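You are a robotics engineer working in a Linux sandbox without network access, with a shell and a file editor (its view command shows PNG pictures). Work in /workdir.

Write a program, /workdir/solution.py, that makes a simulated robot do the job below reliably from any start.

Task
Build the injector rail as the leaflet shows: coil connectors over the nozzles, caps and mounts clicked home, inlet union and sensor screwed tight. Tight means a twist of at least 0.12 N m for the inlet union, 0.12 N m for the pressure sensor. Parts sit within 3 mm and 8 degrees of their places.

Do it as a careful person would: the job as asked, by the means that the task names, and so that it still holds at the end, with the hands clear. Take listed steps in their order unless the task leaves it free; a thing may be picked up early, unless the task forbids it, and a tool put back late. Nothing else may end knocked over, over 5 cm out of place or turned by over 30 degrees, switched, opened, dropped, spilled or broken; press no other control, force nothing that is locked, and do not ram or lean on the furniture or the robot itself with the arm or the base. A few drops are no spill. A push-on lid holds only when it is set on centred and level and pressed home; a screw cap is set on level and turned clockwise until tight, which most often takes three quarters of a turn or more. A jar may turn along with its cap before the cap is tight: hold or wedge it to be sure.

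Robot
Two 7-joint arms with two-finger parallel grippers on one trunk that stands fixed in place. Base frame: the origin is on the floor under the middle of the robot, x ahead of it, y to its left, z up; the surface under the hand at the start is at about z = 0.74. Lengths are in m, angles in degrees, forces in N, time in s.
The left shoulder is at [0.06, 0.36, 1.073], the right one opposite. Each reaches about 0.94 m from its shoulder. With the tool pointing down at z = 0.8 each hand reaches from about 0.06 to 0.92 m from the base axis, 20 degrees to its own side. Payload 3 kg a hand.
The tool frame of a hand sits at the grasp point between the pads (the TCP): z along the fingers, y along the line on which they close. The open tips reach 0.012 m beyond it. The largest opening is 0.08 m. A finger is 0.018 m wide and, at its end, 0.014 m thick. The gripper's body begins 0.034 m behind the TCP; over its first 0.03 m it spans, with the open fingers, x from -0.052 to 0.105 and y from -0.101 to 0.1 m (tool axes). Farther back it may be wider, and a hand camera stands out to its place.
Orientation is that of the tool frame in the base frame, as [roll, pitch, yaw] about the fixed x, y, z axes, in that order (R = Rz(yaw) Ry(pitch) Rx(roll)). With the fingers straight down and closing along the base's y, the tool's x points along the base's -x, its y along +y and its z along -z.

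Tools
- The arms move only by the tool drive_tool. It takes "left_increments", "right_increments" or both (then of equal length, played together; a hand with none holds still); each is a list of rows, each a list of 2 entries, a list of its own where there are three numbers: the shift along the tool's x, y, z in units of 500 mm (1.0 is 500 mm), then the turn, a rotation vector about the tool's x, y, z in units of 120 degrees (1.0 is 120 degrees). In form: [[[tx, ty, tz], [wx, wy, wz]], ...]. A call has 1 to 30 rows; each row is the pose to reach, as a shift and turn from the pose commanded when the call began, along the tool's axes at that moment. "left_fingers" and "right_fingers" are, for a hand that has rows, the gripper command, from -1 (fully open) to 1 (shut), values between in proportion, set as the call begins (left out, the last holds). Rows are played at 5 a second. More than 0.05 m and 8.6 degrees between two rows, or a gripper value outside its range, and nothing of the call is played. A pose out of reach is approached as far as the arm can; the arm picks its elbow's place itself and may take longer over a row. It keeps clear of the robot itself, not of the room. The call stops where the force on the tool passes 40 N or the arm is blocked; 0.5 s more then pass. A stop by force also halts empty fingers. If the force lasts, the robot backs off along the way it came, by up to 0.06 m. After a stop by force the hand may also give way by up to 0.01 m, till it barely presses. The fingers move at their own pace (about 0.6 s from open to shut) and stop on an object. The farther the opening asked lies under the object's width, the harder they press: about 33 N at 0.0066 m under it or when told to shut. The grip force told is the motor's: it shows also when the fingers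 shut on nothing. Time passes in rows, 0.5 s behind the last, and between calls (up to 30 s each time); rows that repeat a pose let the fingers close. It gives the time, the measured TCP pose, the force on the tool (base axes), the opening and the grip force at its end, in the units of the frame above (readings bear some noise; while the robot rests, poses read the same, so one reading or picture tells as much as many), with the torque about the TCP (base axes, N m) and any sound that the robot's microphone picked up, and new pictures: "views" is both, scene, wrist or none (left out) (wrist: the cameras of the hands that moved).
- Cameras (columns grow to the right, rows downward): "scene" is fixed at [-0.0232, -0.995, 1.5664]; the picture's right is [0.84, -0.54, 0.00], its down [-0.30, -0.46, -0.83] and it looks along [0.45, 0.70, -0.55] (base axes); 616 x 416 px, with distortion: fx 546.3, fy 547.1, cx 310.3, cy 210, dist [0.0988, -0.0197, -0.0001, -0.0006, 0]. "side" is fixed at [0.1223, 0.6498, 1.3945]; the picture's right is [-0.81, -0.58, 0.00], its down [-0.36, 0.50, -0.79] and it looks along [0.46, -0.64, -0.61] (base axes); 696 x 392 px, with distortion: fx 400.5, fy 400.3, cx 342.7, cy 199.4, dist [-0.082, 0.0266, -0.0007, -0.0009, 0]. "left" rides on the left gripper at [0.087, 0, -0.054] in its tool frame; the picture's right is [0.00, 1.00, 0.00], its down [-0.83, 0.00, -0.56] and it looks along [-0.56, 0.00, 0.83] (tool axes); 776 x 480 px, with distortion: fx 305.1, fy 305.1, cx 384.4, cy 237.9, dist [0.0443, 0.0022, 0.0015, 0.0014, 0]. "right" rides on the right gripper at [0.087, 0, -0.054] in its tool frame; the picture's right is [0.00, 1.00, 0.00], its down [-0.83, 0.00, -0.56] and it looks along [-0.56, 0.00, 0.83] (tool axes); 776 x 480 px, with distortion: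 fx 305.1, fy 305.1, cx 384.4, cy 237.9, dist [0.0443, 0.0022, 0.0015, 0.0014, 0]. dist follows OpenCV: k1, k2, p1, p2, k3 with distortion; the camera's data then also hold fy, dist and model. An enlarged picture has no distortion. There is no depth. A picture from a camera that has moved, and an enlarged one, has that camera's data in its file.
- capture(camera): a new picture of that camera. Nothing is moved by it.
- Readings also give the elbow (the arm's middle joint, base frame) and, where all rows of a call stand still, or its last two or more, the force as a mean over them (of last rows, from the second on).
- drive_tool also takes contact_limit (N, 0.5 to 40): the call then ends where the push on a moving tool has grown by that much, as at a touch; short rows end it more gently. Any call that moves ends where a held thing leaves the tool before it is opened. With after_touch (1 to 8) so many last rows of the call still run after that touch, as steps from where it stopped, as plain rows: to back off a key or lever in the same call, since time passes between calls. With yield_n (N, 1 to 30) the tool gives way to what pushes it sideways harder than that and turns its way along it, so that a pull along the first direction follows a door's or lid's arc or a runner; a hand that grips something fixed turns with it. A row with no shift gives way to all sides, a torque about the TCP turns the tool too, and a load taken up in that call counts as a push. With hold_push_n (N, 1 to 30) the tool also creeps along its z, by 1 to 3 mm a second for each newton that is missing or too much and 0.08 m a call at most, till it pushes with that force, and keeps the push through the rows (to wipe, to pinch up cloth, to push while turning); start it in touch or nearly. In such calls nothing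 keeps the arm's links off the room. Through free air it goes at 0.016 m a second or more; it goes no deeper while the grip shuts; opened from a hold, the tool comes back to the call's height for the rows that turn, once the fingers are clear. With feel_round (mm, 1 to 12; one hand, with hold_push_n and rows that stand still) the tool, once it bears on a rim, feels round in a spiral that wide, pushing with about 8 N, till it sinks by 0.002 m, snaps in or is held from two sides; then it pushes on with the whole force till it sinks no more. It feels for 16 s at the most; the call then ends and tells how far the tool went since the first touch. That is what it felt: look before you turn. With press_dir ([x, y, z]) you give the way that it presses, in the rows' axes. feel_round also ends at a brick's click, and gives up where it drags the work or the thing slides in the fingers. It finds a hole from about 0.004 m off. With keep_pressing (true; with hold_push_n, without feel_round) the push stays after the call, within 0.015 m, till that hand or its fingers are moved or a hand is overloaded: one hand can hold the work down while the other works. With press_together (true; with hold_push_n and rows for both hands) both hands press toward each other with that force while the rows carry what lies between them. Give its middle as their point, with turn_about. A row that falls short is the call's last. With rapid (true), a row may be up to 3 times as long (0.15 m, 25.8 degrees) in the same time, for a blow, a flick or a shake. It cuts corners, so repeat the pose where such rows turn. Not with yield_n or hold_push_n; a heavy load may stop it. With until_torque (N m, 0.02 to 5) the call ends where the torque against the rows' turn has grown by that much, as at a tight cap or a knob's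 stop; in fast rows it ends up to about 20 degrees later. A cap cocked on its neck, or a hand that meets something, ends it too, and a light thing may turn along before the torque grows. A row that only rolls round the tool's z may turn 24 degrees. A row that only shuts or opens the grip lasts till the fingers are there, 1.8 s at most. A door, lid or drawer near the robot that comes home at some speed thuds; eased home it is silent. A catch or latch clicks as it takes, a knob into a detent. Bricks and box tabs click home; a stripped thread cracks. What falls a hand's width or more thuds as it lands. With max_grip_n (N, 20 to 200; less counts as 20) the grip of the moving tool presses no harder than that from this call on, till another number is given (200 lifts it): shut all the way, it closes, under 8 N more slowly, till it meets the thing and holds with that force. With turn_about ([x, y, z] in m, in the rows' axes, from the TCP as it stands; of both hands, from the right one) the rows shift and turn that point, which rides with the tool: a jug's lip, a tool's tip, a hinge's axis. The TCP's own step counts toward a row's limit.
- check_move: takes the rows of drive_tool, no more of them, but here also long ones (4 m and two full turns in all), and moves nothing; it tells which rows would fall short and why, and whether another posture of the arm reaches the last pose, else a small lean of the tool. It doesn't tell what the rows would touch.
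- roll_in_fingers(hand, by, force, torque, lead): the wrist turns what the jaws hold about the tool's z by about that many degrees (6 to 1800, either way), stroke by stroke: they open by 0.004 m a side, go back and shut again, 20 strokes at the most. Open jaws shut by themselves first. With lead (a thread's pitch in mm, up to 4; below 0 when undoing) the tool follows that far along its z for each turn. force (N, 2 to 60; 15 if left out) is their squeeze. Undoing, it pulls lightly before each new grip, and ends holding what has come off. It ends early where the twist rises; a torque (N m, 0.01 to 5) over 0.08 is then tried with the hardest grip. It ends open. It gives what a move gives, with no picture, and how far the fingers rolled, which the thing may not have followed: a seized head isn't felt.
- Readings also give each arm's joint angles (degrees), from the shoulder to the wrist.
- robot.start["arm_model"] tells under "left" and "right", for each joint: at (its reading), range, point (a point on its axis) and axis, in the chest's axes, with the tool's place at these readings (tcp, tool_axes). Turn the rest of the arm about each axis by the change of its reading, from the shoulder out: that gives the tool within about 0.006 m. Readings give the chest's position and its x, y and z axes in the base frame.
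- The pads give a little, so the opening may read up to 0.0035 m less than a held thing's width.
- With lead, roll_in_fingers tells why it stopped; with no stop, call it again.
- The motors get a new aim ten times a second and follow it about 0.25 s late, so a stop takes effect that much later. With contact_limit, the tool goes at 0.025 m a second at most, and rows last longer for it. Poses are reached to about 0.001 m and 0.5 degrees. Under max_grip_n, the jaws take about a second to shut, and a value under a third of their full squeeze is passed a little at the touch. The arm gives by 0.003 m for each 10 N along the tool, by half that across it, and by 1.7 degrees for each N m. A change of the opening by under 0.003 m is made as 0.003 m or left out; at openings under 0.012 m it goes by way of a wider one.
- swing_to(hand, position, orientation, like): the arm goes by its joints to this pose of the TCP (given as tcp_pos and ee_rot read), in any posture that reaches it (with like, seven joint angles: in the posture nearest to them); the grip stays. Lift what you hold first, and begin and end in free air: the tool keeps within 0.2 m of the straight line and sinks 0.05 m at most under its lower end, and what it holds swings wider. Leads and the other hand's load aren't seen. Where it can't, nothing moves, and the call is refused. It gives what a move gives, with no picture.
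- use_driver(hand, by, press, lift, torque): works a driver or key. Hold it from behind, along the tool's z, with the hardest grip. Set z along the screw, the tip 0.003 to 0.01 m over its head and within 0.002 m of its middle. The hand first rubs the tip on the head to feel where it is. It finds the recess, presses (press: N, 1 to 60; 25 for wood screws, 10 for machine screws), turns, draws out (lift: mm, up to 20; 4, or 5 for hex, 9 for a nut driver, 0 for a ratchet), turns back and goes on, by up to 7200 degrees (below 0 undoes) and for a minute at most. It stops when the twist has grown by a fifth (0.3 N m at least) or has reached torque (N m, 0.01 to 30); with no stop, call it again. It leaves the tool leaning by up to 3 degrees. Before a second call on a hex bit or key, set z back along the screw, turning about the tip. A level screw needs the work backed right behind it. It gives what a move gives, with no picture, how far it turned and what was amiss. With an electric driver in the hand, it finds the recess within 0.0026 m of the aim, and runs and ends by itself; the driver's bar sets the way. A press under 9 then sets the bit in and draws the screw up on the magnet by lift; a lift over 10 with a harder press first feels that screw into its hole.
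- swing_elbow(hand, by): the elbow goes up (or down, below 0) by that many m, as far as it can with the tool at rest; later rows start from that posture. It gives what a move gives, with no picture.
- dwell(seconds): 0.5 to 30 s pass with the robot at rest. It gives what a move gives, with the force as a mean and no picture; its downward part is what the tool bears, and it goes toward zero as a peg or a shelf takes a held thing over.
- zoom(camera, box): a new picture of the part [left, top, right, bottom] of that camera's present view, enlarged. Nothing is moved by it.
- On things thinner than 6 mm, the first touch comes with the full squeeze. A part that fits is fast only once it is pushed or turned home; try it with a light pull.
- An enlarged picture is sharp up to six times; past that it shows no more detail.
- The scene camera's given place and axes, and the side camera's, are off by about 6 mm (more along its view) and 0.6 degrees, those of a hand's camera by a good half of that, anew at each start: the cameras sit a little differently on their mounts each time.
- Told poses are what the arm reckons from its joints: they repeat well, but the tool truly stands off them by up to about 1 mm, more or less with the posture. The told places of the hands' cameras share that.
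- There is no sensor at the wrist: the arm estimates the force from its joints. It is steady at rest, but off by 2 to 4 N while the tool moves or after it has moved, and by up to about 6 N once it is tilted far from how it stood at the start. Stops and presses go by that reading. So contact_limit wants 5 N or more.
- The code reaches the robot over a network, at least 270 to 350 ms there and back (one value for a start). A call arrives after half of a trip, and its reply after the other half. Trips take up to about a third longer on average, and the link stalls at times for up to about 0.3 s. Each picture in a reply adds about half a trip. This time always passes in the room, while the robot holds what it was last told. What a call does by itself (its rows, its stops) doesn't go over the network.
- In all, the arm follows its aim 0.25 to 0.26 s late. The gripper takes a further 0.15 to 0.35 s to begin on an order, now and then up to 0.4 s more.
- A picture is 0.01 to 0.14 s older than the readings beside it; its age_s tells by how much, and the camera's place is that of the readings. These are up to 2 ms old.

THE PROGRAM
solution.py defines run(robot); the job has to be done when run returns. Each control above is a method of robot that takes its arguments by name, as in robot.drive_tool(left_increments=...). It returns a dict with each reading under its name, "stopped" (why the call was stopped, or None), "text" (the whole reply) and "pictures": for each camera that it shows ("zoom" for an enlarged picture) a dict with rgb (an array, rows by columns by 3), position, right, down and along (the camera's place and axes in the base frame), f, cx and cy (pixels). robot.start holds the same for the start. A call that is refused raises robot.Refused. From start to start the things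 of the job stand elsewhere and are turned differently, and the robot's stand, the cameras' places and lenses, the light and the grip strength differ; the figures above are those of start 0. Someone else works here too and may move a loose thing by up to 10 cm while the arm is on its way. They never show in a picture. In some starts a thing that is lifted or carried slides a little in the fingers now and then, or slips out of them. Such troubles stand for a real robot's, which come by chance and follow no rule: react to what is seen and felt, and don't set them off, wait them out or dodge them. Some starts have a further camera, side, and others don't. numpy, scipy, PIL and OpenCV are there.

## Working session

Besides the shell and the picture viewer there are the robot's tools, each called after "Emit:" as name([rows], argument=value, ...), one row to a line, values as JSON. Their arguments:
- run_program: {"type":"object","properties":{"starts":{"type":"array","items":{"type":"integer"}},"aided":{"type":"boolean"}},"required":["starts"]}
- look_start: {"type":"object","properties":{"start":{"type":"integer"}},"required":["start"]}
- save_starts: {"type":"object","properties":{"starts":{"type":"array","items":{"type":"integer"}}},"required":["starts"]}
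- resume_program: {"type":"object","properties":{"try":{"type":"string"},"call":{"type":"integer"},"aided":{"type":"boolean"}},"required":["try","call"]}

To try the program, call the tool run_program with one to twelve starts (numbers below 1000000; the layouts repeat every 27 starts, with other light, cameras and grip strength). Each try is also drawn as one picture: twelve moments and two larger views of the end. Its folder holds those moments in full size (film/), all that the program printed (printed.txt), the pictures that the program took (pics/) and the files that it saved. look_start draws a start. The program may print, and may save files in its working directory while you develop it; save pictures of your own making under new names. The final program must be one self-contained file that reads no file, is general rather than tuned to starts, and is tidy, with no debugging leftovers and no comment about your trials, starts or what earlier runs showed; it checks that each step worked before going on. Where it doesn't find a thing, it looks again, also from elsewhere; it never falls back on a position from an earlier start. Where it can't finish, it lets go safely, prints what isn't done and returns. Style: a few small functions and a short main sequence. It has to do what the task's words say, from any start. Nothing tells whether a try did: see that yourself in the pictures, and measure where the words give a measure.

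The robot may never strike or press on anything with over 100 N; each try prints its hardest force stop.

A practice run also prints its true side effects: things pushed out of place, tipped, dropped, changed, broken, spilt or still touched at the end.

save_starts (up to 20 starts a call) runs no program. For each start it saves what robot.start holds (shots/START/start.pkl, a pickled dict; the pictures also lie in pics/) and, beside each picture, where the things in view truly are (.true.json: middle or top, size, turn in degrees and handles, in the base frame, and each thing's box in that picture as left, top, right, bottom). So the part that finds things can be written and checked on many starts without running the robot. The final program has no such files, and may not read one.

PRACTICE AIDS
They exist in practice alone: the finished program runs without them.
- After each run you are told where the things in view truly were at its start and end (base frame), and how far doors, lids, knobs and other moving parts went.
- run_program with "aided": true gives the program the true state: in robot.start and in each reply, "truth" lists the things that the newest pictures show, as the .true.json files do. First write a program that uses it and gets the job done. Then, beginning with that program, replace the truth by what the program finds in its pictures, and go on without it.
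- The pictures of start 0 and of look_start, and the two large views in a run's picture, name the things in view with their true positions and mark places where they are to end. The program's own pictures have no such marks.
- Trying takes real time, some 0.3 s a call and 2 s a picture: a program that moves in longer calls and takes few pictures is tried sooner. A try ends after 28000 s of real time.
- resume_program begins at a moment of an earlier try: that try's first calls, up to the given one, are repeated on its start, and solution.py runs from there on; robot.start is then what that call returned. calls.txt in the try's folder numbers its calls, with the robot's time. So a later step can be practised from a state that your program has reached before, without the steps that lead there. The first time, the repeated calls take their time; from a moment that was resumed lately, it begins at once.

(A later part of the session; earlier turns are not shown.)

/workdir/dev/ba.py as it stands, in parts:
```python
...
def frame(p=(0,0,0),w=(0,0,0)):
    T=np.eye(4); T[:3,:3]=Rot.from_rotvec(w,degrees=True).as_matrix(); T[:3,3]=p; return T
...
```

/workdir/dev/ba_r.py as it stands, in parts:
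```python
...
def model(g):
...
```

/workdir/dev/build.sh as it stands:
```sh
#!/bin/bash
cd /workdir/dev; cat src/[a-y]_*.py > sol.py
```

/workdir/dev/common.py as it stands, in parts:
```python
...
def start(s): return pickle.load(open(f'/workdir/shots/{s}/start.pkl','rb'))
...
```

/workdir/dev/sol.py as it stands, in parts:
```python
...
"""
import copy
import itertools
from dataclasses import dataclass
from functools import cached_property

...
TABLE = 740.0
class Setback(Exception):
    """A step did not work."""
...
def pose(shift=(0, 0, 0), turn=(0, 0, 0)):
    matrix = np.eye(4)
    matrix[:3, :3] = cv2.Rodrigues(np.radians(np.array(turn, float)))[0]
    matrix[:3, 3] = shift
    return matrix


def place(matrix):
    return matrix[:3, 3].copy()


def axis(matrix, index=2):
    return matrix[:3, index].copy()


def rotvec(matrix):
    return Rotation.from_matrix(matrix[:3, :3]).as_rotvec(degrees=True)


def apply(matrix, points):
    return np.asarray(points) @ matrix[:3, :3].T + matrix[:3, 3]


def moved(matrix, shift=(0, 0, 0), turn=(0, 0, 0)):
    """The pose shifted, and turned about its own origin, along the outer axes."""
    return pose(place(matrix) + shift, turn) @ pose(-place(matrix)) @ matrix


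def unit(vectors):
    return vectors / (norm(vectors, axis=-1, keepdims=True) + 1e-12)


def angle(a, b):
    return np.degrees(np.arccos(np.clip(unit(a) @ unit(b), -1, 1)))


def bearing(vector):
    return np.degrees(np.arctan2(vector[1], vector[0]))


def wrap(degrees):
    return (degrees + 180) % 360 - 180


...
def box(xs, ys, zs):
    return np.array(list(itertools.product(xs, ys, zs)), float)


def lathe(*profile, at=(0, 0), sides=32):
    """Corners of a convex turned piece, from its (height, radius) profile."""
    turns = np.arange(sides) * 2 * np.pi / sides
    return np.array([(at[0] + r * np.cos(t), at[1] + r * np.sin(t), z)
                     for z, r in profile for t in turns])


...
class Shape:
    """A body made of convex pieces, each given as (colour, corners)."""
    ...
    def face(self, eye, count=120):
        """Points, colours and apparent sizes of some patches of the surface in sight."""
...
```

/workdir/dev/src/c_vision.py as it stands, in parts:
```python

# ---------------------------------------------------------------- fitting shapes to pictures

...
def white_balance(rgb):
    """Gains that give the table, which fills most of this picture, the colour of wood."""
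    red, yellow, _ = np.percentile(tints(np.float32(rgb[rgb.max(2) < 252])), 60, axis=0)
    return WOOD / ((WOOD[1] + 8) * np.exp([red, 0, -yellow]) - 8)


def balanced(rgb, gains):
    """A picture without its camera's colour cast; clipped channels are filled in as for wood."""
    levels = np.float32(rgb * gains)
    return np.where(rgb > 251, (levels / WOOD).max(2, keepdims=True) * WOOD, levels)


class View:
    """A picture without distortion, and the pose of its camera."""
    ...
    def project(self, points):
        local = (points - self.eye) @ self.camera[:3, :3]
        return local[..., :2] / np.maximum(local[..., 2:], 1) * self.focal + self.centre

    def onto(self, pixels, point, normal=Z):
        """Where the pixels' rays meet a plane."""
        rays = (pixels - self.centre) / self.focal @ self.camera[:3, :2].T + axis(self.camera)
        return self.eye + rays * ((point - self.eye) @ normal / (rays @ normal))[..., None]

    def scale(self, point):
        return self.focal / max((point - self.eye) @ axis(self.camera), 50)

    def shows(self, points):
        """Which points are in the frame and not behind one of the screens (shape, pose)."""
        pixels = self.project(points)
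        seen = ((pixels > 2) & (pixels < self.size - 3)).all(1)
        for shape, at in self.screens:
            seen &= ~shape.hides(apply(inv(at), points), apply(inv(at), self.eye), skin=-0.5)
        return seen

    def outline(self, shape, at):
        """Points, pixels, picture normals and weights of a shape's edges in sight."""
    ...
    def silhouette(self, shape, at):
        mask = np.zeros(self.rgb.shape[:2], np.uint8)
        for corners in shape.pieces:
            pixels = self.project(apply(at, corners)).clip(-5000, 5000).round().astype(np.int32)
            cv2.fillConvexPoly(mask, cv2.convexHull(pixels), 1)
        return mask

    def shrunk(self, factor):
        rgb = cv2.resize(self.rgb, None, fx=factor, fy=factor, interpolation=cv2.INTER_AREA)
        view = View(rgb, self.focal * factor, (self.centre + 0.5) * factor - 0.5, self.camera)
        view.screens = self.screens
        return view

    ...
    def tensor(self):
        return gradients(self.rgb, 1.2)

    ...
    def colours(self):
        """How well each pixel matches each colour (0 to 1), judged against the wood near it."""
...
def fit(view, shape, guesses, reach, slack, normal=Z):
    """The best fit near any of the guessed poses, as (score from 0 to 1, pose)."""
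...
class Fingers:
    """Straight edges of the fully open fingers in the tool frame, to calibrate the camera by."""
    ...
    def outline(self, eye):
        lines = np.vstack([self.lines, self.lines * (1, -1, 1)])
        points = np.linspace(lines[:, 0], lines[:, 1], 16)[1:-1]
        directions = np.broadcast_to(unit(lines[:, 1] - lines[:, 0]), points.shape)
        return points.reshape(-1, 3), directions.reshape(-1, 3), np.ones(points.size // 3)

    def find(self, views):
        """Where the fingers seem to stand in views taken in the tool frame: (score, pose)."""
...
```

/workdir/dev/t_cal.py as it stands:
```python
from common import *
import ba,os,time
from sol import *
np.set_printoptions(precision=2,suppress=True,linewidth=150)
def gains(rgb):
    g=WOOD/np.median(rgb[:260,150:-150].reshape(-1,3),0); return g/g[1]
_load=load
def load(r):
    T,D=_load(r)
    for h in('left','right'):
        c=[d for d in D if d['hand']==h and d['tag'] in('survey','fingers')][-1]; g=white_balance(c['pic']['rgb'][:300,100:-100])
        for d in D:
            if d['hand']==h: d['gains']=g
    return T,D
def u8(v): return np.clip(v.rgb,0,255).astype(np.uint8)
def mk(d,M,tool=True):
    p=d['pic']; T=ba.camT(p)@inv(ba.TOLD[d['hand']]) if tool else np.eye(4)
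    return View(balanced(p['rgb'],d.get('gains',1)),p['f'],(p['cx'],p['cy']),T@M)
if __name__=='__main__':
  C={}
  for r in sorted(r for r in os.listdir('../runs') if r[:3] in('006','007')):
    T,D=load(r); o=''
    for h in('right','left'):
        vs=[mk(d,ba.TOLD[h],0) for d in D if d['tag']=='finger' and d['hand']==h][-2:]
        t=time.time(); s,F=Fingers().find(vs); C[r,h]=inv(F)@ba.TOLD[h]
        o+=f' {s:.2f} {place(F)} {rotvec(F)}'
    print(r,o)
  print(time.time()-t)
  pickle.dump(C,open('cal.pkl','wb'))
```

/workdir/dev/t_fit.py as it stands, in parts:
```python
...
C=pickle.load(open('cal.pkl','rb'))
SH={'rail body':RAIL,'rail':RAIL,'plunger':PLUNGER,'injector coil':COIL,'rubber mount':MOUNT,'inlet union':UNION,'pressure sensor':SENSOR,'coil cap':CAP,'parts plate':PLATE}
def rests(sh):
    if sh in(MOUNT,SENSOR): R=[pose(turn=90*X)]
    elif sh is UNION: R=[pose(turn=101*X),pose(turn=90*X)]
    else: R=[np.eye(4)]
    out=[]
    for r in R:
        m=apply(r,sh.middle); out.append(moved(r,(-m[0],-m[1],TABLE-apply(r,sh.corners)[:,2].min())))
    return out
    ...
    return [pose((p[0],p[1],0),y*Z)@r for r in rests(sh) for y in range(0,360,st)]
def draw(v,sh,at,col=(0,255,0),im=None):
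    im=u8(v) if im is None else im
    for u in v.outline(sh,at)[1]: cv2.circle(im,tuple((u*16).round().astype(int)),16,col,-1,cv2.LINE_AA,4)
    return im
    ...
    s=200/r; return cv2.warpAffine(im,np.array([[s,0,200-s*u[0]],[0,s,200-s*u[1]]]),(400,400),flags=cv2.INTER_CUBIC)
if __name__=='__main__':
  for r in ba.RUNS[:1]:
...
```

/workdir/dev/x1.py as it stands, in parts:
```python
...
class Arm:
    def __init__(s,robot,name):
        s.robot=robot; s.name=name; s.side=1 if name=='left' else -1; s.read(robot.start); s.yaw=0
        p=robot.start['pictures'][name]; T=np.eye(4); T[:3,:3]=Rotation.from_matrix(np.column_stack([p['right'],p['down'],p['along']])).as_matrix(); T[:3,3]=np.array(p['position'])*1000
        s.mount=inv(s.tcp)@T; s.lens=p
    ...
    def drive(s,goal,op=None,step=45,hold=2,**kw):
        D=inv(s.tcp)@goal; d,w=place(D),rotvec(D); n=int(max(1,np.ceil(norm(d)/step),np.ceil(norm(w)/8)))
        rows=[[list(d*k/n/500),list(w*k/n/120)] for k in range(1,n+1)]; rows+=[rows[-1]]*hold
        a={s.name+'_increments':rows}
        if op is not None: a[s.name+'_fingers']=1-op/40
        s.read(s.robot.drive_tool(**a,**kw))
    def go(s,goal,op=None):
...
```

View /workdir/dev/m.png

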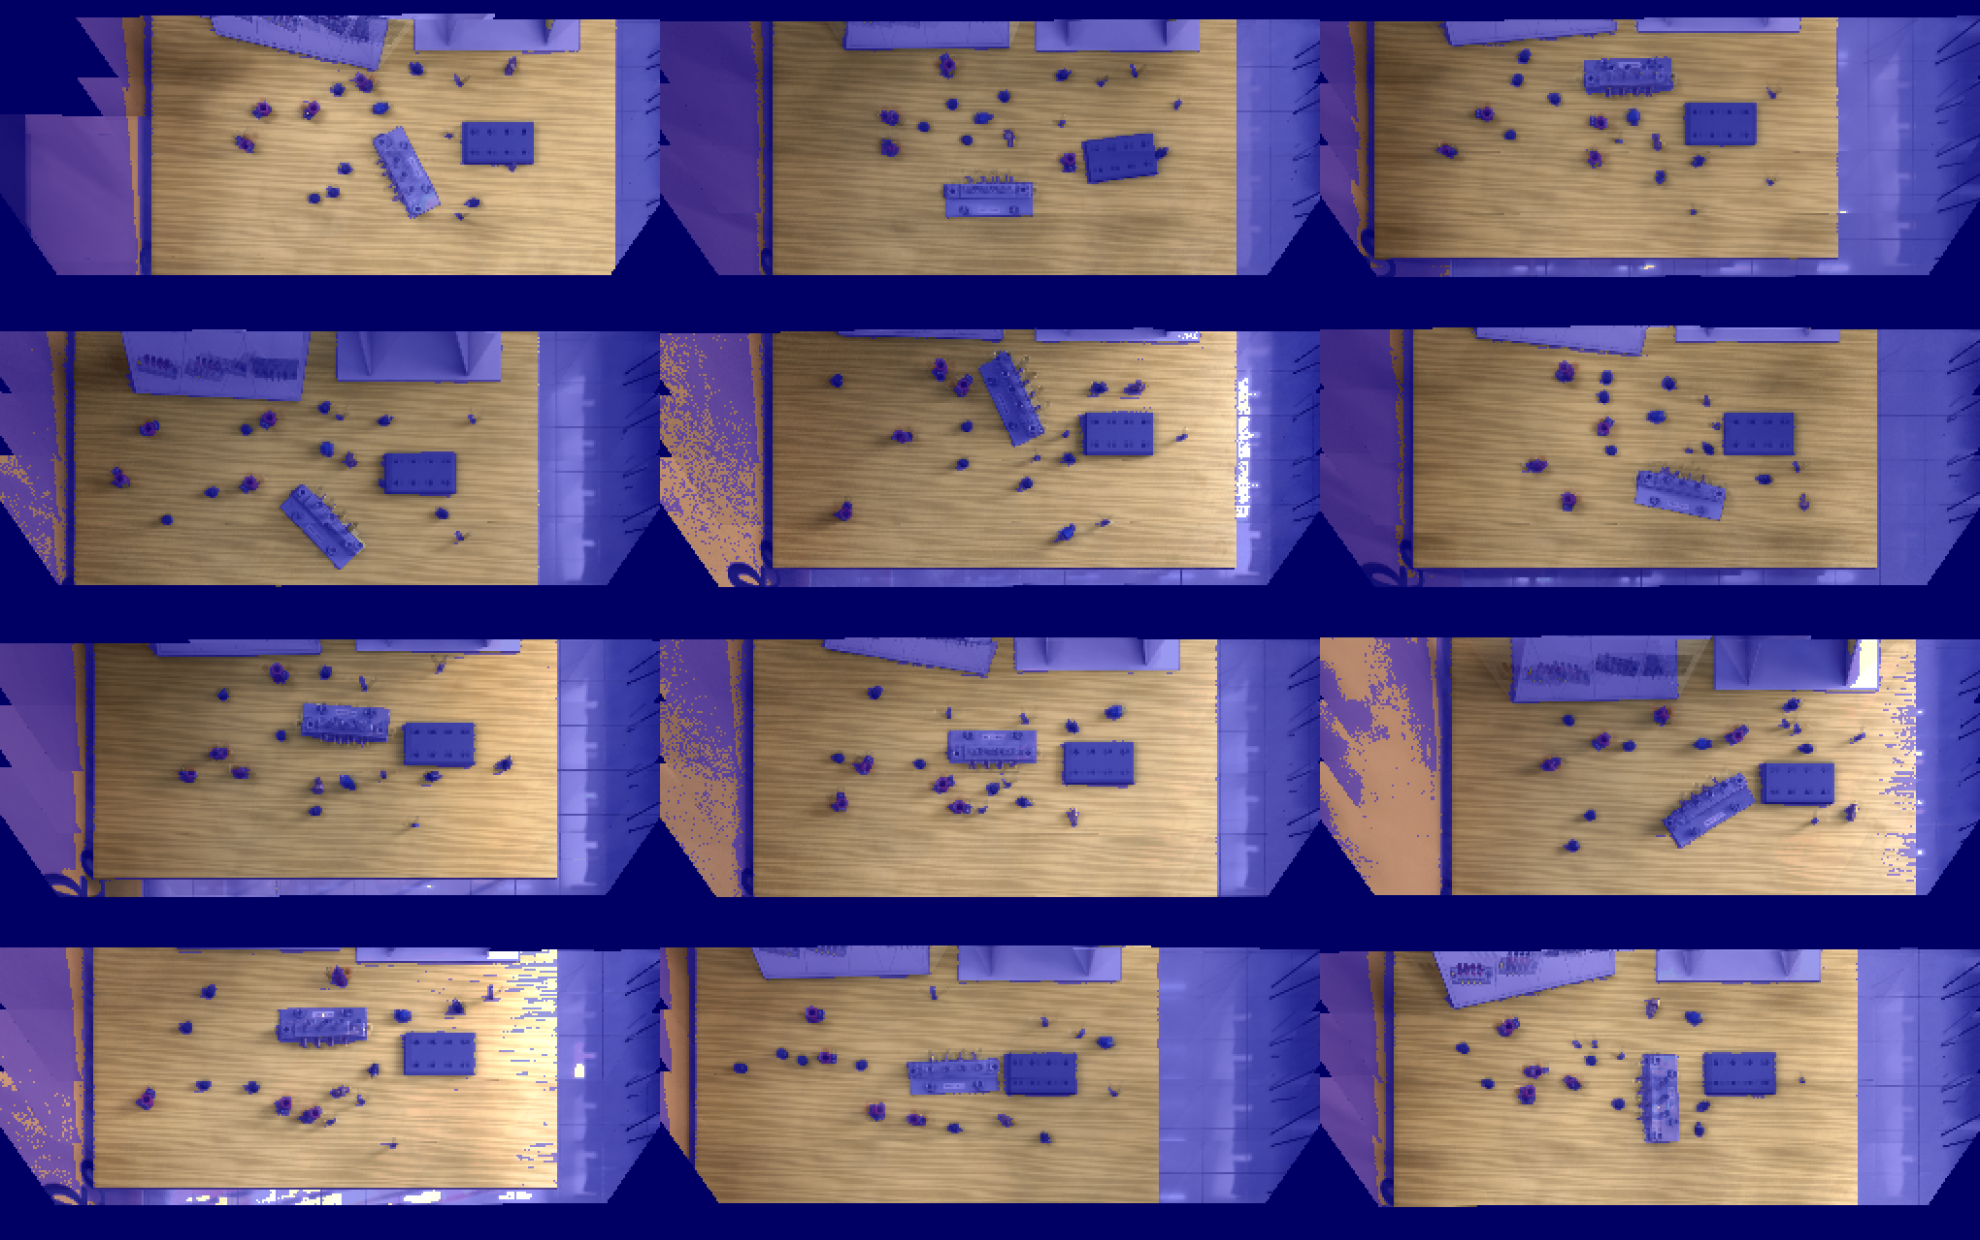

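```bash
cd /workdir/dev && cp sol.py sol_old.py && cat > src/b_shapes.py <<'E'

# ---------------------------------------------------------------- the things of the job

@dataclass(eq=False)
class Kind:
    """A sort of thing. Its z axis runs from its foot to its top, as it sits when fitted."""

    name: str
    shape: Shape
    rests: tuple = ((0, 0),)    # tilts and rolls in which it can rest on the table
    colour: str = ""            # a colour that gives it away
    sides: int = 0              # how often its look repeats round its axis; 0 if it is round
    top: float = 0              # height on it of the grasp point when held from above,
    flank: float = 0            # and when held across to be handed over
    spots: tuple = ()           # its places on the rail
    mouth: float = 0            # height on the rail where its foot goes in,
    home: float = 0             # and where its foot ends up
    joint: str = "loose"


@dataclass(eq=False)
class Thing:
    kind: Kind
    at: np.ndarray

    @property
    def middle(self):
        return apply(self.at, self.kind.shape.middle)

    @property
    def cloud(self):
        return apply(self.at, self.kind.shape.cloud)


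@dataclass(eq=False)
class Seat:
    kind: Kind
    spot: tuple
    filled: bool = False
    fastened: bool = False
    checked: bool = False


def disc(height, radius, at=(0, 0)):
    return lathe((height - 0.1, 0), (height, radius), at=at)


TUBES = [(x, -11.5) for x in (-51, -17, 17, 51)]
PORTS = [(-96, -11.5), (96, -11.5)]
SOCKETS = [(-62, 35.6), (62, 35.6)]

RAIL = Kind("rail", Shape(
    ("grey", box((-111.8, 111.8), (-33.2, 50.3), (0, 2.3))),
    ("grey", box((-75.2, 75.2), (-28.1, 5.1), (2.3, 26.2))),
    *[("grey", box((75.2 * end, 109.3 * end), (-28, 5), (2.3, 18.4))) for end in (-1, 1)],
    *[("steel", lathe((26.2, 7.5), (62, 7.5), at=at)) for at in TUBES],
    *[("black", disc(61.8, 5.5, at)) for at in TUBES],
    *[("grey", lathe((18.4, 10.9), (27.3, 10.9), at=at)) for at in PORTS],
    *[("black", disc(26.5, 5.5, at)) for at in PORTS],
    *[("grey", lathe((2.3, 10.8), (12, 10.8), at=at)) for at in SOCKETS],
    *[("steel", disc(11.2, 6.05, at)) for at in SOCKETS],
    *[("brass", apply(pose((x, -28, 11.5), 90 * X), lathe((0, 3), (22.5, 2.7), sides=16)))
      for x, _ in TUBES],
    step=3), sides=1)
PLATE = Kind("parts plate", Shape(
    ("grey", box((-87, 87), (-51, 51), (0, 14))),
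    *[("black", disc(14, 5.7, (x, y))) for x in (-63, -21, 21, 63) for y in (-28, 28)],
    step=3), sides=2)
MOUNT = Kind("rubber mount", Shape(
    ("black", lathe((0, 4.2), (1.2, 5.4), (8, 5.4))),
    ("black", lathe((8, 9.2), (8.8, 10), (23, 10))),
    ("steel", lathe((23, 10), (24.5, 10))),
    ("steel", lathe((24.5, 2.8), (35.7, 2.8), (36.5, 2), sides=16))),
    rests=((90, 0), (0, 0)), top=29, flank=6.5, spots=SOCKETS, mouth=12, home=4.8, joint="click")
UNION = Kind("inlet union", Shape(
    ("brass", lathe((0, 4.2), (1, 5.1), (7.4, 5.1))),
    ("brass", lathe((7.4, 11.5), (17.3, 11.5), sides=6)),
    ("brass", lathe((17.3, 4.9), (35.5, 6), (40, 4.9)))),
    rests=((100.5, 30), (100.5, 10), (100.5, 50), (90, 0), (90, 30), (0, 0)), colour="brass",
    sides=6, top=33, flank=10, spots=PORTS[:1], mouth=27.3, home=21, joint="screw")
SENSOR = Kind("pressure sensor", Shape(
    ("brass", lathe((0, 4.2), (1, 5.1), (7, 5.1))),
    ("blue", lathe((7, 11), (7.5, 11.5), (25.5, 11.5), (27, 10))),
    ("black", lathe((27, 7.4), (38, 7.4), (39, 6.4)))),
    rests=((90, 0), (0, 0)), colour="blue",
    top=33, flank=10, spots=PORTS[1:], mouth=27.3, home=21, joint="screw")
PLUNGER = Kind("plunger", Shape(
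    ("black", lathe((0, 4.3), (1, 4.9), (2.5, 4.9))),
    ("steel", lathe((2.5, 5), (33.2, 5), (34, 4.2)))),
    rests=((0, 0), (90, 0)), top=31, flank=8, spots=TUBES, mouth=62, home=33)
COIL = Kind("coil", Shape(
    ("red", lathe((0, 12.6), (0.4, 13), (27.4, 13), (28, 12.4))),
    ("red", disc(28, 8)), ("red", disc(0.1, 8)),
    ("steel", box((-8.5, 8.5), (12.5, 14.3), (0, 28))),
    ("black", box((-8.7, 8.7), (-25.7, -11), (13.4, 26.7)))),
    rests=((0, 0), (180, 0), *[(90, roll) for roll in (0, 80, 108, 180, 252, 280)]), colour="red",
    sides=1, top=26, flank=3, spots=TUBES, mouth=62, home=26.2)
CAP = Kind("cap", Shape(
    ("black", lathe((0, 10.6), (0.4, 11), (14.8, 11), (16, 9.8))), ("black", disc(0.1, 8))),
    rests=((0, 0), (180, 0), (90, 0)),
    top=17, flank=-3, spots=TUBES, mouth=62, home=55.6, joint="click")
LEAFLET = (MOUNT, UNION, SENSOR, PLUNGER, COIL, CAP)


def grounded(kind, at, level=TABLE):
    """The pose lowered or raised until the thing rests at that level."""
    return moved(at, (level - apply(at, kind.shape.corners)[:, 2].min()) * Z)


def resting(kind, rest, point, level=TABLE):
    """Poses, in all headings, of a thing that rests with its middle over a point."""
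    tilt, roll = rest
    at = pose(turn=tilt * X) @ pose(turn=roll * Z) @ pose(-kind.shape.middle)
    headings = np.arange(0, 360 / (1 if tilt else kind.sides or 360), 15 if kind.spots else 5)
    return [pose(point * (1, 1, 0), heading * Z) @ grounded(kind, at, level) for heading in headings]

E
cat > src/d_arm.py <<'E'

# ---------------------------------------------------------------- the arms

TIP = 12.4              # the fingertips beyond the grasp point
CRUISE = TABLE + 135    # the grasp point's height on the way, above all parts


def down(point, yaw=0, pitch=0):
    """A tool pose with the fingers down. Pitch swings them away from the camera's side."""
    return pose(point, yaw * Z) @ pose(turn=(180 - pitch) * Y)


def raised(tool, height=CRUISE):
    return moved(tool, max(0, height - tool[2, 3]) * Z)


def hand_boxes(opening):
    """The hand in the tool frame as boxes (x, y and z range): fingers, body, camera, wrist."""
    fingers = [((-wide, wide), sorted(side * (opening / 2 + np.array(thick))), long)
               for side in (-1, 1) for wide, thick, long in
               ((9, (0, 15), (-6, TIP)), (10, (0, 20), (-14, -6)), (10.5, (4, 26), (-34, -14)))]
    return np.array(fingers + [((-21, 21), (-102, 102), (-108, -33)), ((-52, 0), (-16, 16), (-85, -45)),
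                               ((70, 112), (-25, 25), (-85, -48)), ((0, 80), (-10, 10), (-125, -70)),
                               ((-45, 45), (-45, 45), (-200, -100))])


def hand_corners(opening):
    return np.vstack([box(*ranges) for ranges in hand_boxes(opening)])


@cache
def finger_shape(opening):
    return Shape(*[("black", box(*ranges)) for ranges in hand_boxes(opening)[:7]], step=20)


class Chain:
    """An arm's joints."""

    def __init__(self, model, chest, side):
        self.side, self.rest, self.axes = side, np.array(model["at"]), unit(np.array(model["axis"]))
        self.points = 1000 * (np.array(model["point"]) + chest)
        self.tool = pose(1000 * (np.array(model["tcp"]) + chest), rotvec(np.array(model["tool_axes"]).T))
        self.low, self.high = (np.array(model["range"]) + (8, -8)).T
        self.low[2:4], self.high[2:4] = (-40, 42), (40, 171)    # elbow up, and never quite straight

    def frames(self, joints):
        """The tool's pose, and a point on each joint and its axis."""
        motion, points, axes = np.eye(4), [], []
        for point, way, turn in zip(self.points, self.axes, joints - self.rest):
            points.append(apply(motion, point))
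            axes.append(motion[:3, :3] @ way)
            motion = motion @ pose(point, way * turn) @ pose(-point)
        return motion @ self.tool, np.array(points), np.array(axes)

    def stance(self, tool):
        """Roughly how the arm stands for a tool pose: its heading, stretch and last joint."""
        reach = apply(tool, -207 * Z) - self.points[0]
        stretch = norm(reach - 88 * unit(reach - axis(tool) * (reach @ axis(tool))))
        roll = self.side * (bearing(axis(tool, 1)) - 90 - bearing(reach))
        return bearing(reach), stretch, wrap(roll + 45) - 45

    def strain(self, tool):
        """How awkward a tool pose is."""
        heading, stretch, roll = self.stance(tool)
        return (((stretch - 480) / 180) ** 4 + ((roll + 45) / 130) ** 4 + (heading / 45) ** 4
                + angle(axis(tool), -Z) / 15)

    def solve(self, tool):
        """Joint angles for a tool pose, or None."""
        heading, stretch, roll = self.stance(tool)
        joints = np.array([-self.side * heading, 15, 0, 120, 0, 45, roll])
        for _ in range(25 if stretch < 725 else 0):
            joints = joints.clip(self.low, self.high)
            now, points, axes = self.frames(joints)
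            error = np.append(np.degrees(place(tool) - place(now)) / 300, rotvec(tool @ inv(now)))
            if norm(error) < 0.1:
                return joints
            effect = np.hstack([np.cross(axes, place(now) - points) / 300, axes]).T
            ease = np.where((self.low < joints) & (joints < self.high), (1, 1, 0.2, 1, 1, 1, 1), 0.005)
            step = ease * (effect.T @ np.linalg.solve(effect * ease @ effect.T + 1e-4 * np.eye(6), error))
            joints = joints + step * min(1, 25 / abs(step).max())
        return None

    def balls(self, joints):
        """Centres and radii of balls that cover the elbow and the wrist."""
        tool, points, axes = self.frames(joints)
        return (np.array([points[3], points[5], points[5] + 75 * axes[5], apply(tool, -130 * Z),
                          apply(tool, -230 * Z)]), np.array([110, 65, 55, 85, 65]))


class Arm:
    """One arm with its hand and camera. What it holds is kept in the tool frame."""

    def __init__(self, robot, name, side):
        self.robot, self.name, self.side = robot, name, side
        self.chain = Chain(robot.start["arm_model"][name], robot.start["chest position"], side)
        self.park = down((380, 350 * side, TABLE + 290))
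        self.held, self.heard, self.gains = None, "", 1
        self.read(robot.start)
        self.lens = lens = robot.start["pictures"][name]
        axes = np.column_stack([lens["right"], lens["down"], lens["along"]])
        self.mount = inv(self.tool) @ pose(1000 * np.array(lens["position"]), rotvec(axes))

    def read(self, reply):
        turn = Rotation.from_euler("xyz", reply[f"{self.name}_ee_rot"], degrees=True)
        self.tool = pose(1000 * np.array(reply[f"{self.name}_tcp_pos"]), turn.as_rotvec(degrees=True))
        self.joints = np.array(reply[f"{self.name}_joint angles"])
        self.opening = 1000 * reply[f"{self.name}_opening"]
        self.heard += str(reply.get("heard", ""))

    def call(self, control, **arguments):
        """Works a control of the robot and tells why it stopped, if it did."""
        opening = self.opening
        try:
            reply = getattr(self.robot, control)(**arguments)
        except self.robot.Refused as refusal:
            raise Setback(f"{control} was refused: {refusal}") from refusal
        self.read(reply)
        if self.held and self.opening < min(3, opening):
            name, self.held = self.held.kind.name, None
            raise Setback(f"the {name} slipped out of the {self.name} hand")
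        return reply["stopped"]

    def drive(self, goal, step=30, settle=2, opening=None, **options):
        """Moves the tool in a straight line, by that step in each row."""
        change = inv(self.tool) @ goal
        shift, turn = place(change), rotvec(change)
        count = int(min(max(norm(shift) / step, norm(turn) / 8) + 1, 30 - settle))
        shares = np.minimum(np.arange(1, count + settle + 1) / count, 1)
        options[f"{self.name}_increments"] = [[list(k * shift / 500), list(k * turn / 120)] for k in shares]
        if opening is not None:
            options[f"{self.name}_fingers"] = float(np.clip(1 - opening / 40, -1, 1))
        return self.call("drive_tool", **options)

    def reach(self, goal, **options):
        """Drives to a pose that has to be reached."""
        stopped = self.drive(goal, **options)
        if norm(place(goal) - place(self.tool)) > 2.5:
            raise Setback(f"the {self.name} hand fell short: {stopped or 'out of reach'}")

    def swing(self, goal, joints):
        turn = Rotation.from_matrix(goal[:3, :3]).as_euler("xyz", degrees=True)
        stopped = self.call("swing_to", hand=self.name, position=list(place(goal) / 1000),
                            orientation=list(turn), like=list(joints))
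        if stopped:
            raise Setback(f"the {self.name} arm was stopped: {stopped}")

    def grip(self, opening):
        if opening:
            self.held = None
        self.drive(self.tool, settle=1, opening=opening)

    def zoom(self, frame):
        picture = self.robot.zoom(camera=self.name, box=[round(edge) for edge in frame])["pictures"]["zoom"]
        return View(balanced(picture["rgb"], self.gains), picture["f"], (picture["cx"], picture["cy"]),
                    self.tool @ self.mount)

    def look(self, point=None, radius=0):
        """The camera's whole view, or the part of it round a point, enlarged."""
        half = centre = whole = np.array(self.lens["rgb"].shape[1::-1]) / 2
        if radius:
            *across, depth = apply(inv(self.tool @ self.mount), point)
            ray = np.array(across) / max(depth, 30)
            pixel = self.lens["f"] * ray * (1 + self.lens.get("dist", [0])[0] * ray @ ray)
            half = whole * np.clip(radius * self.lens["f"] / max(depth, 30) / whole[1], 1 / 6, 1)
            centre = np.clip(pixel + (self.lens["cx"], self.lens["cy"]), half, 2 * whole - half)
        view = self.zoom([*(centre - half), *(centre + half)])
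        view.screens = [(finger_shape(round(self.opening)), self.tool)]
        return view

    def calibrate(self):
        """Learns the camera's colour cast from the table and its true place from the open fingers."""
        self.gains = white_balance(self.look().rgb[150:, 100:-100])
        views = [self.zoom(frame) for frame in ([20, 310, 295, 480], [474, 310, 749, 480])]
        score, fingers = Fingers().find([view.seen_from(self.tool) for view in views])
        if score > 0.5:
            self.mount = inv(fingers) @ self.mount
        return score > 0.5

    def check_grip(self):
        """Measures how the held part sits between the fingers."""
        kind, at = self.held.kind, self.held.at
        view = self.look(apply(self.tool, self.held.middle), kind.shape.radius + 10).seen_from(self.tool)
        ray = unit(self.held.middle - view.eye)
        guesses = [pose(depth * ray, turn * Y) @ at @ pose(turn=roll * Z)
                   for depth in (0, -3, 3, -6, 6) for turn in (0, -8, 8, -16, 16, -25, 25)
                   for roll in ((0, -20, 20) if kind is UNION else (0,))]
        score, self.held.at = fit(view, kind.shape, guesses, 10, (2, 1, 2, 2, 4, 2), ray)
        if score < 0.42:
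            raise Setback(f"the {kind.name} cannot be made out in the {self.name} hand")

E
python - <<'E'
s=open('src/c_vision.py').read()
s=s.replace('''    def shrunk(''','''    def seen_from(self, frame):
        """The same view with all places given in another frame."""
        view = View(self.rgb, self.focal, self.centre, inv(frame) @ self.camera)
        view.screens = [(shape, inv(frame) @ at) for shape, at in self.screens]
        return view

    def shrunk(''')
open('src/c_vision.py','w').write(s)
s=open('src/a_geometry.py').read()
s=s.replace("import copy\n","").replace("import cached_property","import cache, cached_property")
open('src/a_geometry.py','w').write(s)
E
cat > src/e_bench.py <<'E'

# ---------------------------------------------------------------- what is where

class Table:
    """A map of the table top: where it ends, and where tall things stand along its far side."""

    CELL = 2
    xs, ys = np.arange(150, 1000, CELL), np.arange(-800, 900, CELL)
    grid = np.dstack([*np.meshgrid(xs, ys, indexing="ij"), np.full((len(xs), len(ys)), TABLE)])

    def __init__(self):
        self.votes = np.zeros(self.grid.shape[:2])
        self.near, self.right, self.left = 330, -480, 480
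        self.far = np.full(len(self.ys), 700)

    def flatten(self, view, image):
        """A picture's values laid onto the map."""
        pixels = np.float32(view.project(self.grid))
        return cv2.remap(np.float32(image), pixels[..., 0], pixels[..., 1], cv2.INTER_LINEAR)

    def learn(self, view, things):
        """Adds a view to the map. Where known things lie, there is table too."""
        smooth = view.tensor[..., 0] + view.tensor[..., 2] < 150
        votes = np.where((view.colours["wood"] > 0.5) & smooth, 1, -1) * view.clear()
        self.votes += self.flatten(view, votes) * unit(view.eye - self.grid)[..., 2] ** 6
        covered = np.zeros(self.votes.shape, np.uint8)
        for thing in things:
            cells = ((thing.cloud - self.grid[0, 0]) / self.CELL)[:, 1::-1].astype(np.int32)
            cv2.fillConvexPoly(covered, cv2.convexHull(cells), 1)
        other = (self.votes <= 0) & ~ndimage.maximum_filter(covered > 0, 25)
        beside = self.ys[other[(350 < self.xs) & (self.xs < 750)].mean(0) > 0.85]
        self.right = beside[beside < -380].max(initial=self.ys[0])
        self.left = beside[beside > 480].min(initial=self.ys[-1])
        before = self.xs[other[:, abs(self.ys) < 400].mean(1) > 0.85]
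        self.near = before[before < 330].max(initial=self.xs[0])
        tall = ndimage.grey_opening(other, (5, 50)) & (self.xs > 700)[:, None]
        tall[-1] = True
        self.far = ndimage.grey_opening(self.xs[tall.argmax(0)], 50)

    def room(self, points):
        """How far points are from a wall that may rise beside the table, or from the tall things."""
        x, y, z = np.moveaxis(points, -1, 0)
        far = np.interp(y.clip(self.right + 30, self.left - 30), self.ys, self.far)
        return np.minimum.reduce([y - self.right + 25, self.left + 25 - y, far + (z - TABLE) / 6 - x])

    def holds(self, points, margin):
        x, y, _ = np.moveaxis(points, -1, 0)
        return np.minimum.reduce([self.room(points), x - self.near, y - self.right, self.left - y]) > margin


class Bench:
    """The arms and all that is known of the table."""

    def __init__(self, robot):
        self.arms = [Arm(robot, "left", 1), Arm(robot, "right", -1)]
        self.table = Table()
        self.loose = []
        self.seats = [Seat(kind, spot) for kind in LEAFLET for spot in kind.spots]

    def other(self, arm):
        return self.arms[arm is self.arms[0]]

    def all(self, kind):
        return [thing for thing in self.loose if thing.kind is kind]

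    @property
    def rail(self):
        if not self.all(RAIL):
            raise Setback("the rail is not where it was")
        return self.all(RAIL)[0]

    def seated(self, seat):
        return Thing(seat.kind, self.rail.at @ pose((*seat.spot, seat.kind.home)))

    def things(self, but=None):
        fitted = [self.seated(seat) for seat in self.seats
                  if seat.filled and seat is not but and self.all(RAIL)]
        return [thing for thing in self.loose if thing is not but] + fitted

    def cloud(self, point, but=None):
        """Points on all things near a point."""
        points = np.vstack([np.zeros((0, 3))] + [thing.cloud for thing in self.things(but)])
        return points[norm((points - point)[:, :2], axis=1) < 170]

    def look(self, arm, point=None, radius=0, but=None):
        """A view that knows which things may hide others in it."""
        view = arm.look(point, radius)
        held = [Thing(arm.held.kind, arm.tool @ arm.held.at)] if arm.held else []
        view.screens += [(thing.kind.shape, thing.at) for thing in self.things(but) + held
                         if view.shows(thing.cloud[::20]).any()]
        return view


def peaks(image, least, spacing):
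    """The places of a map's highest values. The caller may blank more of it meanwhile."""
    while image.max() > least:
        point = Table.grid[np.unravel_index(image.argmax(), image.shape)]
        image[norm(Table.grid - point, axis=2) < spacing] = 0
        yield point


def standing_out(view, thing):
    """The share of bare table just outside a thing's outline."""
    distance = cv2.distanceTransform(1 - view.silhouette(thing.kind.shape, thing.at), cv2.DIST_L2, 3)
    halo = abs(distance / view.scale(thing.middle) - 3) < 2
    return view.colours["wood"][halo].mean() if halo.any() else 0


def identify(view, point, kinds=LEAFLET, reach=20, level=TABLE):
    """The part that a view shows near a point, or None."""
    offsets = view.project(point) - np.moveaxis(np.indices(view.size), 0, -1)
    near = norm(offsets, axis=2).T < reach * view.scale(point)
    best, found = 0, None
    for kind in kinds:
        if kind.colour and view.colours[kind.colour][near].sum() < 40 * view.scale(point) ** 2:
            continue
        for rest in kind.rests:
            slack = (2, 2, 0.8, 4, 4, 6) if kind.sides and 0 < rest[0] < 180 else (2, 2, 0.7, 0.4, 0.4, 6)
            score, at = fit(view, kind.shape, resting(kind, rest, point, level), reach, slack)
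            rating = score + 0.3 * standing_out(view, Thing(kind, at)) + 0.02 * (rest == kind.rests[0])
            if score > 0.55 and rating > best:
                best, found = rating, Thing(kind, at)
    return found


def follow(bench, arm, thing, point, radius):
    """Measures the rail or the plate anew, round a point. Tells whether it is still there."""
    view = bench.look(arm, point, radius, but=thing)
    guesses = [moved(grounded(thing.kind, thing.at), turn=turn * Z) for turn in (0, -3, 3, -6, 6)]
    guesses = [pose(place(at) * (1, 1, 0) + TABLE * Z, bearing(axis(at, 0)) * Z) for at in guesses]
    score, at = fit(view, thing.kind.shape, guesses, 12, (2, 2, 0.7, 0.2, 0.2, 2))
    if score > 0.45:
        thing.at = at
    return score > 0.45


def find_large(bench, arm, view):
    """Looks for the rail and the plate, as far as their places are not known."""
    for kind in (PLATE, RAIL):
        if bench.all(kind):
            continue
        wood, clear = view.colours["wood"], view.clear()
        filled = ndimage.uniform_filter(bench.table.flatten(view, (1 - wood) * clear), 35)
        bare = ndimage.uniform_filter(bench.table.flatten(view, wood * clear), 130)
        fits = [fit(view, kind.shape, resting(kind, (0, 0), point), 70, (2, 2, 0.7, 0.2, 0.2, 2))
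                for point in itertools.islice(peaks((filled > 0.8) * (filled + bare), 1.2, 70), 6)]
        score, at = max(fits, key=lambda entry: entry[0], default=(0, None))
        if score > 0.52 and view.shows(apply(at, kind.shape.cloud)).mean() > 0.6:
            bench.loose.append(Thing(kind, at))
            view.screens += [(thing.kind.shape, thing.at) for thing in bench.things()
                             if norm(thing.middle - place(at)) < 120]


def forget_moved(bench, view):
    """Forgets things where the view shows bare table."""
    for thing in list(bench.loose):
        points = apply(thing.at, thing.kind.shape.face(apply(inv(thing.at), view.eye), 300)[0])
        seen = view.shows(points + 3 * unit(view.eye - points))
        if seen.mean() > 0.5 and norm(thing.middle - view.eye) < 420:
            columns, rows = view.project(points[seen]).astype(int).T
            if view.colours["wood"][rows, columns].mean() > (0.6 if thing.kind.spots else 0.2):
                bench.loose.remove(thing)
                view.screens = [screen for screen in view.screens if screen[1] is not thing.at]


def find_parts(bench, arm, view):
    """Takes a closer look at whatever lies on the table unexplained."""
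    table = bench.table
    steep = unit(view.eye - table.grid)[..., 2] > 0.6
    clear = ndimage.minimum_filter(table.flatten(view, view.clear()), 5) * steep * table.holds(table.grid, 6)
    odd = ndimage.gaussian_filter(clear * table.flatten(view, view.odd()), 2)
    for spot in itertools.islice(peaks(odd, 0.4, 20), 25):
        point = view.onto(view.project(spot), (TABLE + 12) * Z)
        found = identify(bench.look(arm, point, 45), point)
        if found:
            bench.loose = [thing for thing in bench.loose
                           if not thing.kind.spots or norm(thing.middle - found.middle) > 14] + [found]
            covered = table.flatten(view, view.silhouette(found.kind.shape, found.at))
            odd[ndimage.maximum_filter(covered, 9) > 0] = 0


def scan(bench, arm, mapping=False):
    """Brings all that this arm's camera shows up to date."""
    view = bench.look(arm)
    forget_moved(bench, view)
    find_large(bench, arm, view)
    if mapping:
        bench.table.learn(view, bench.all(RAIL) + bench.all(PLATE))
    find_parts(bench, arm, view)

E
python - <<'E'
s=open('src/c_vision.py').read()
s=s.replace('''    def seen_from(''','''    def clear(self):
        """Which pixels show none of the screens."""
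        return ~np.any([self.silhouette(shape, at) for shape, at in self.screens], axis=0)

    def odd(self):
        """How much each pixel looks like a small thing: not wood, near an edge, and wood around it."""
        edged = ndimage.maximum_filter(self.tensor[..., 0] + self.tensor[..., 2], 15) > 120
        return (1 - self.colours["wood"]) * edged

    def seen_from(''')
open('src/c_vision.py','w').write(s)
E
./build.sh
python - <<'E'
s=open('t_fit.py').read()
s=s[:s.index('def rests')]+s[s.index('def draw'):s.index("if __name__")]
open('t_fit.py','w').write(s)
E
cat > t6.py <<'E'
from t_fit import *
import sol
L=[]; f0=sol.fit
def f(view,shape,g,*a):
    r=f0(view,shape,g,*a); k=[k for k in LEAFLET if k.shape is shape][0]; L.append((round(r[0]+.3*standing_out(view,Thing(k,r[1])),2),round(r[0],2),k.name,round(angle(axis(g[0]),Z)))); return r
sol.fit=f
S={};rng=np.random.default_rng(0); t0=time.time(); n=0
for r in sorted(r for r in os.listdir('../runs') if r[:3]=='007')[int(sys.argv[1])::2]:
    T,D=load(r)
    for d in D:
        if 'thing' not in d or not SH[d['tag']].spots: continue
        v=mk(d,C[r,d['hand']]); c=np.array(d['thing']['centre'])*1000; L.clear(); n+=1
        t=identify(v,c+[*rng.normal(0,5,2),0]); L.sort(reverse=True); k=SH[d['tag']]
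        good=[l for l in L if l[2]==k.name and abs(l[3]-d['thing']['tilt'])<15] or [(0,0)]; bad=[l for l in L if l not in good]
        e=norm((t.middle-c)[:2]) if t else 99
        S.setdefault(k.name,[]).append((good[0][1],good[0][0]-bad[0][0],e,max(b[1] for b in bad)))
        if not t or t.kind is not k or e>2.5 or good[0][0]-bad[0][0]<.05: print(r,d['tag'],c,round(e,1),[tuple(map(str,l)) for l in L[:3]])
for k,v in S.items(): print(k,len(v),np.min(v,0),np.median(v,0),np.max(v,0))
print((time.time()-t0)/n)
E
export OMP_NUM_THREADS=1 OPENBLAS_NUM_THREADS=1; (python t6.py 0 > a.txt 2>&1 & python t6.py 1 > b.txt 2>&1; wait); cat a.txt b.txt
```

```text
007_start112 inlet union [630.  27. 749.] 2.7 [('0.88', '0.65', 'inlet union', '100'), ('0.87', '0.64', 'inlet union', '90'), ('0.78', '0.55', 'inlet union', '100')]
007_start112 injector coil [697. 473. 754.] 1.4 [('0.92', '0.64', 'coil', '0'), ('0.88', '0.61', 'coil', '180'), ('0.68', '0.5', 'cap', '90')]
007_start125 injector coil [ 697. -178.  754.] 0.4 [('0.94', '0.7', 'coil', '0'), ('0.9', '0.7', 'coil', '180'), ('0.64', '0.5', 'plunger', '90')]
007_start125 injector coil [679. 170. 754.] 0.6 [('0.91', '0.64', 'coil', '0'), ('0.87', '0.61', 'coil', '180'), ('0.7', '0.48', 'plunger', '90')]
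007_start131 injector coil [662. 466. 754.] 1.6 [('0.94', '0.66', 'coil', '0'), ('0.93', '0.64', 'coil', '180'), ('0.78', '0.63', 'plunger', '0')]
plunger 21 [0.7  0.26 0.02 0.34] [0.75 0.32 0.91 0.44] [0.81 0.37 2.   0.53]
rubber mount 11 [0.66 0.18 0.04 0.47] [0.73 0.26 1.09 0.51] [0.78 0.3  2.32 0.61]
coil 21 [0.61 0.01 0.37 0.55] [0.68 0.09 0.95 0.6 ] [0.72 0.17 1.93 0.7 ]
pressure sensor 6 [0.72 0.33 0.32 0.32] [0.74 0.39 0.72 0.39] [0.77 0.51 1.87 0.47]
cap 16 [0.64 0.09 0.2  0.49] [0.74 0.14 0.96 0.61] [0.8  0.18 1.86 0.65]
inlet union 5 [0.65 0.29 0.39 0.34] [0.68 0.31 0.74 0.4 ] [0.71 0.37 2.66 0.42]
0.7146213978528977
007_start128 injector coil [516.  96. 754.] 0.1 [('0.93', '0.71', 'coil', '0'), ('0.89', '0.67', 'coil', '180'), ('0.62', '0.43', 'coil', '90')]
rubber mount 12 [0.69 0.18 0.18 0.51] [0.72 0.22 0.73 0.54] [0.77 0.28 2.2  0.63]
plunger 23 [0.71 0.26 0.12 0.25] [0.75 0.34 0.65 0.4 ] [0.82 0.47 2.49 0.51]
inlet union 6 [0.6  0.26 0.48 0.35] [0.66 0.32 1.24 0.4 ] [0.71 0.37 2.4  0.44]
cap 17 [0.69 0.1  0.25 0.55] [0.74 0.13 0.61 0.61] [0.78 0.17 1.85 0.64]
coil 20 [0.62 0.04 0.11 0.56] [0.68 0.09 0.66 0.6 ] [0.72 0.19 1.69 0.67]
pressure sensor 6 [0.63 0.29 0.2  0.3 ] [0.74 0.44 0.66 0.34] [0.79 0.52 1.01 0.46]
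0.701186770484561
```

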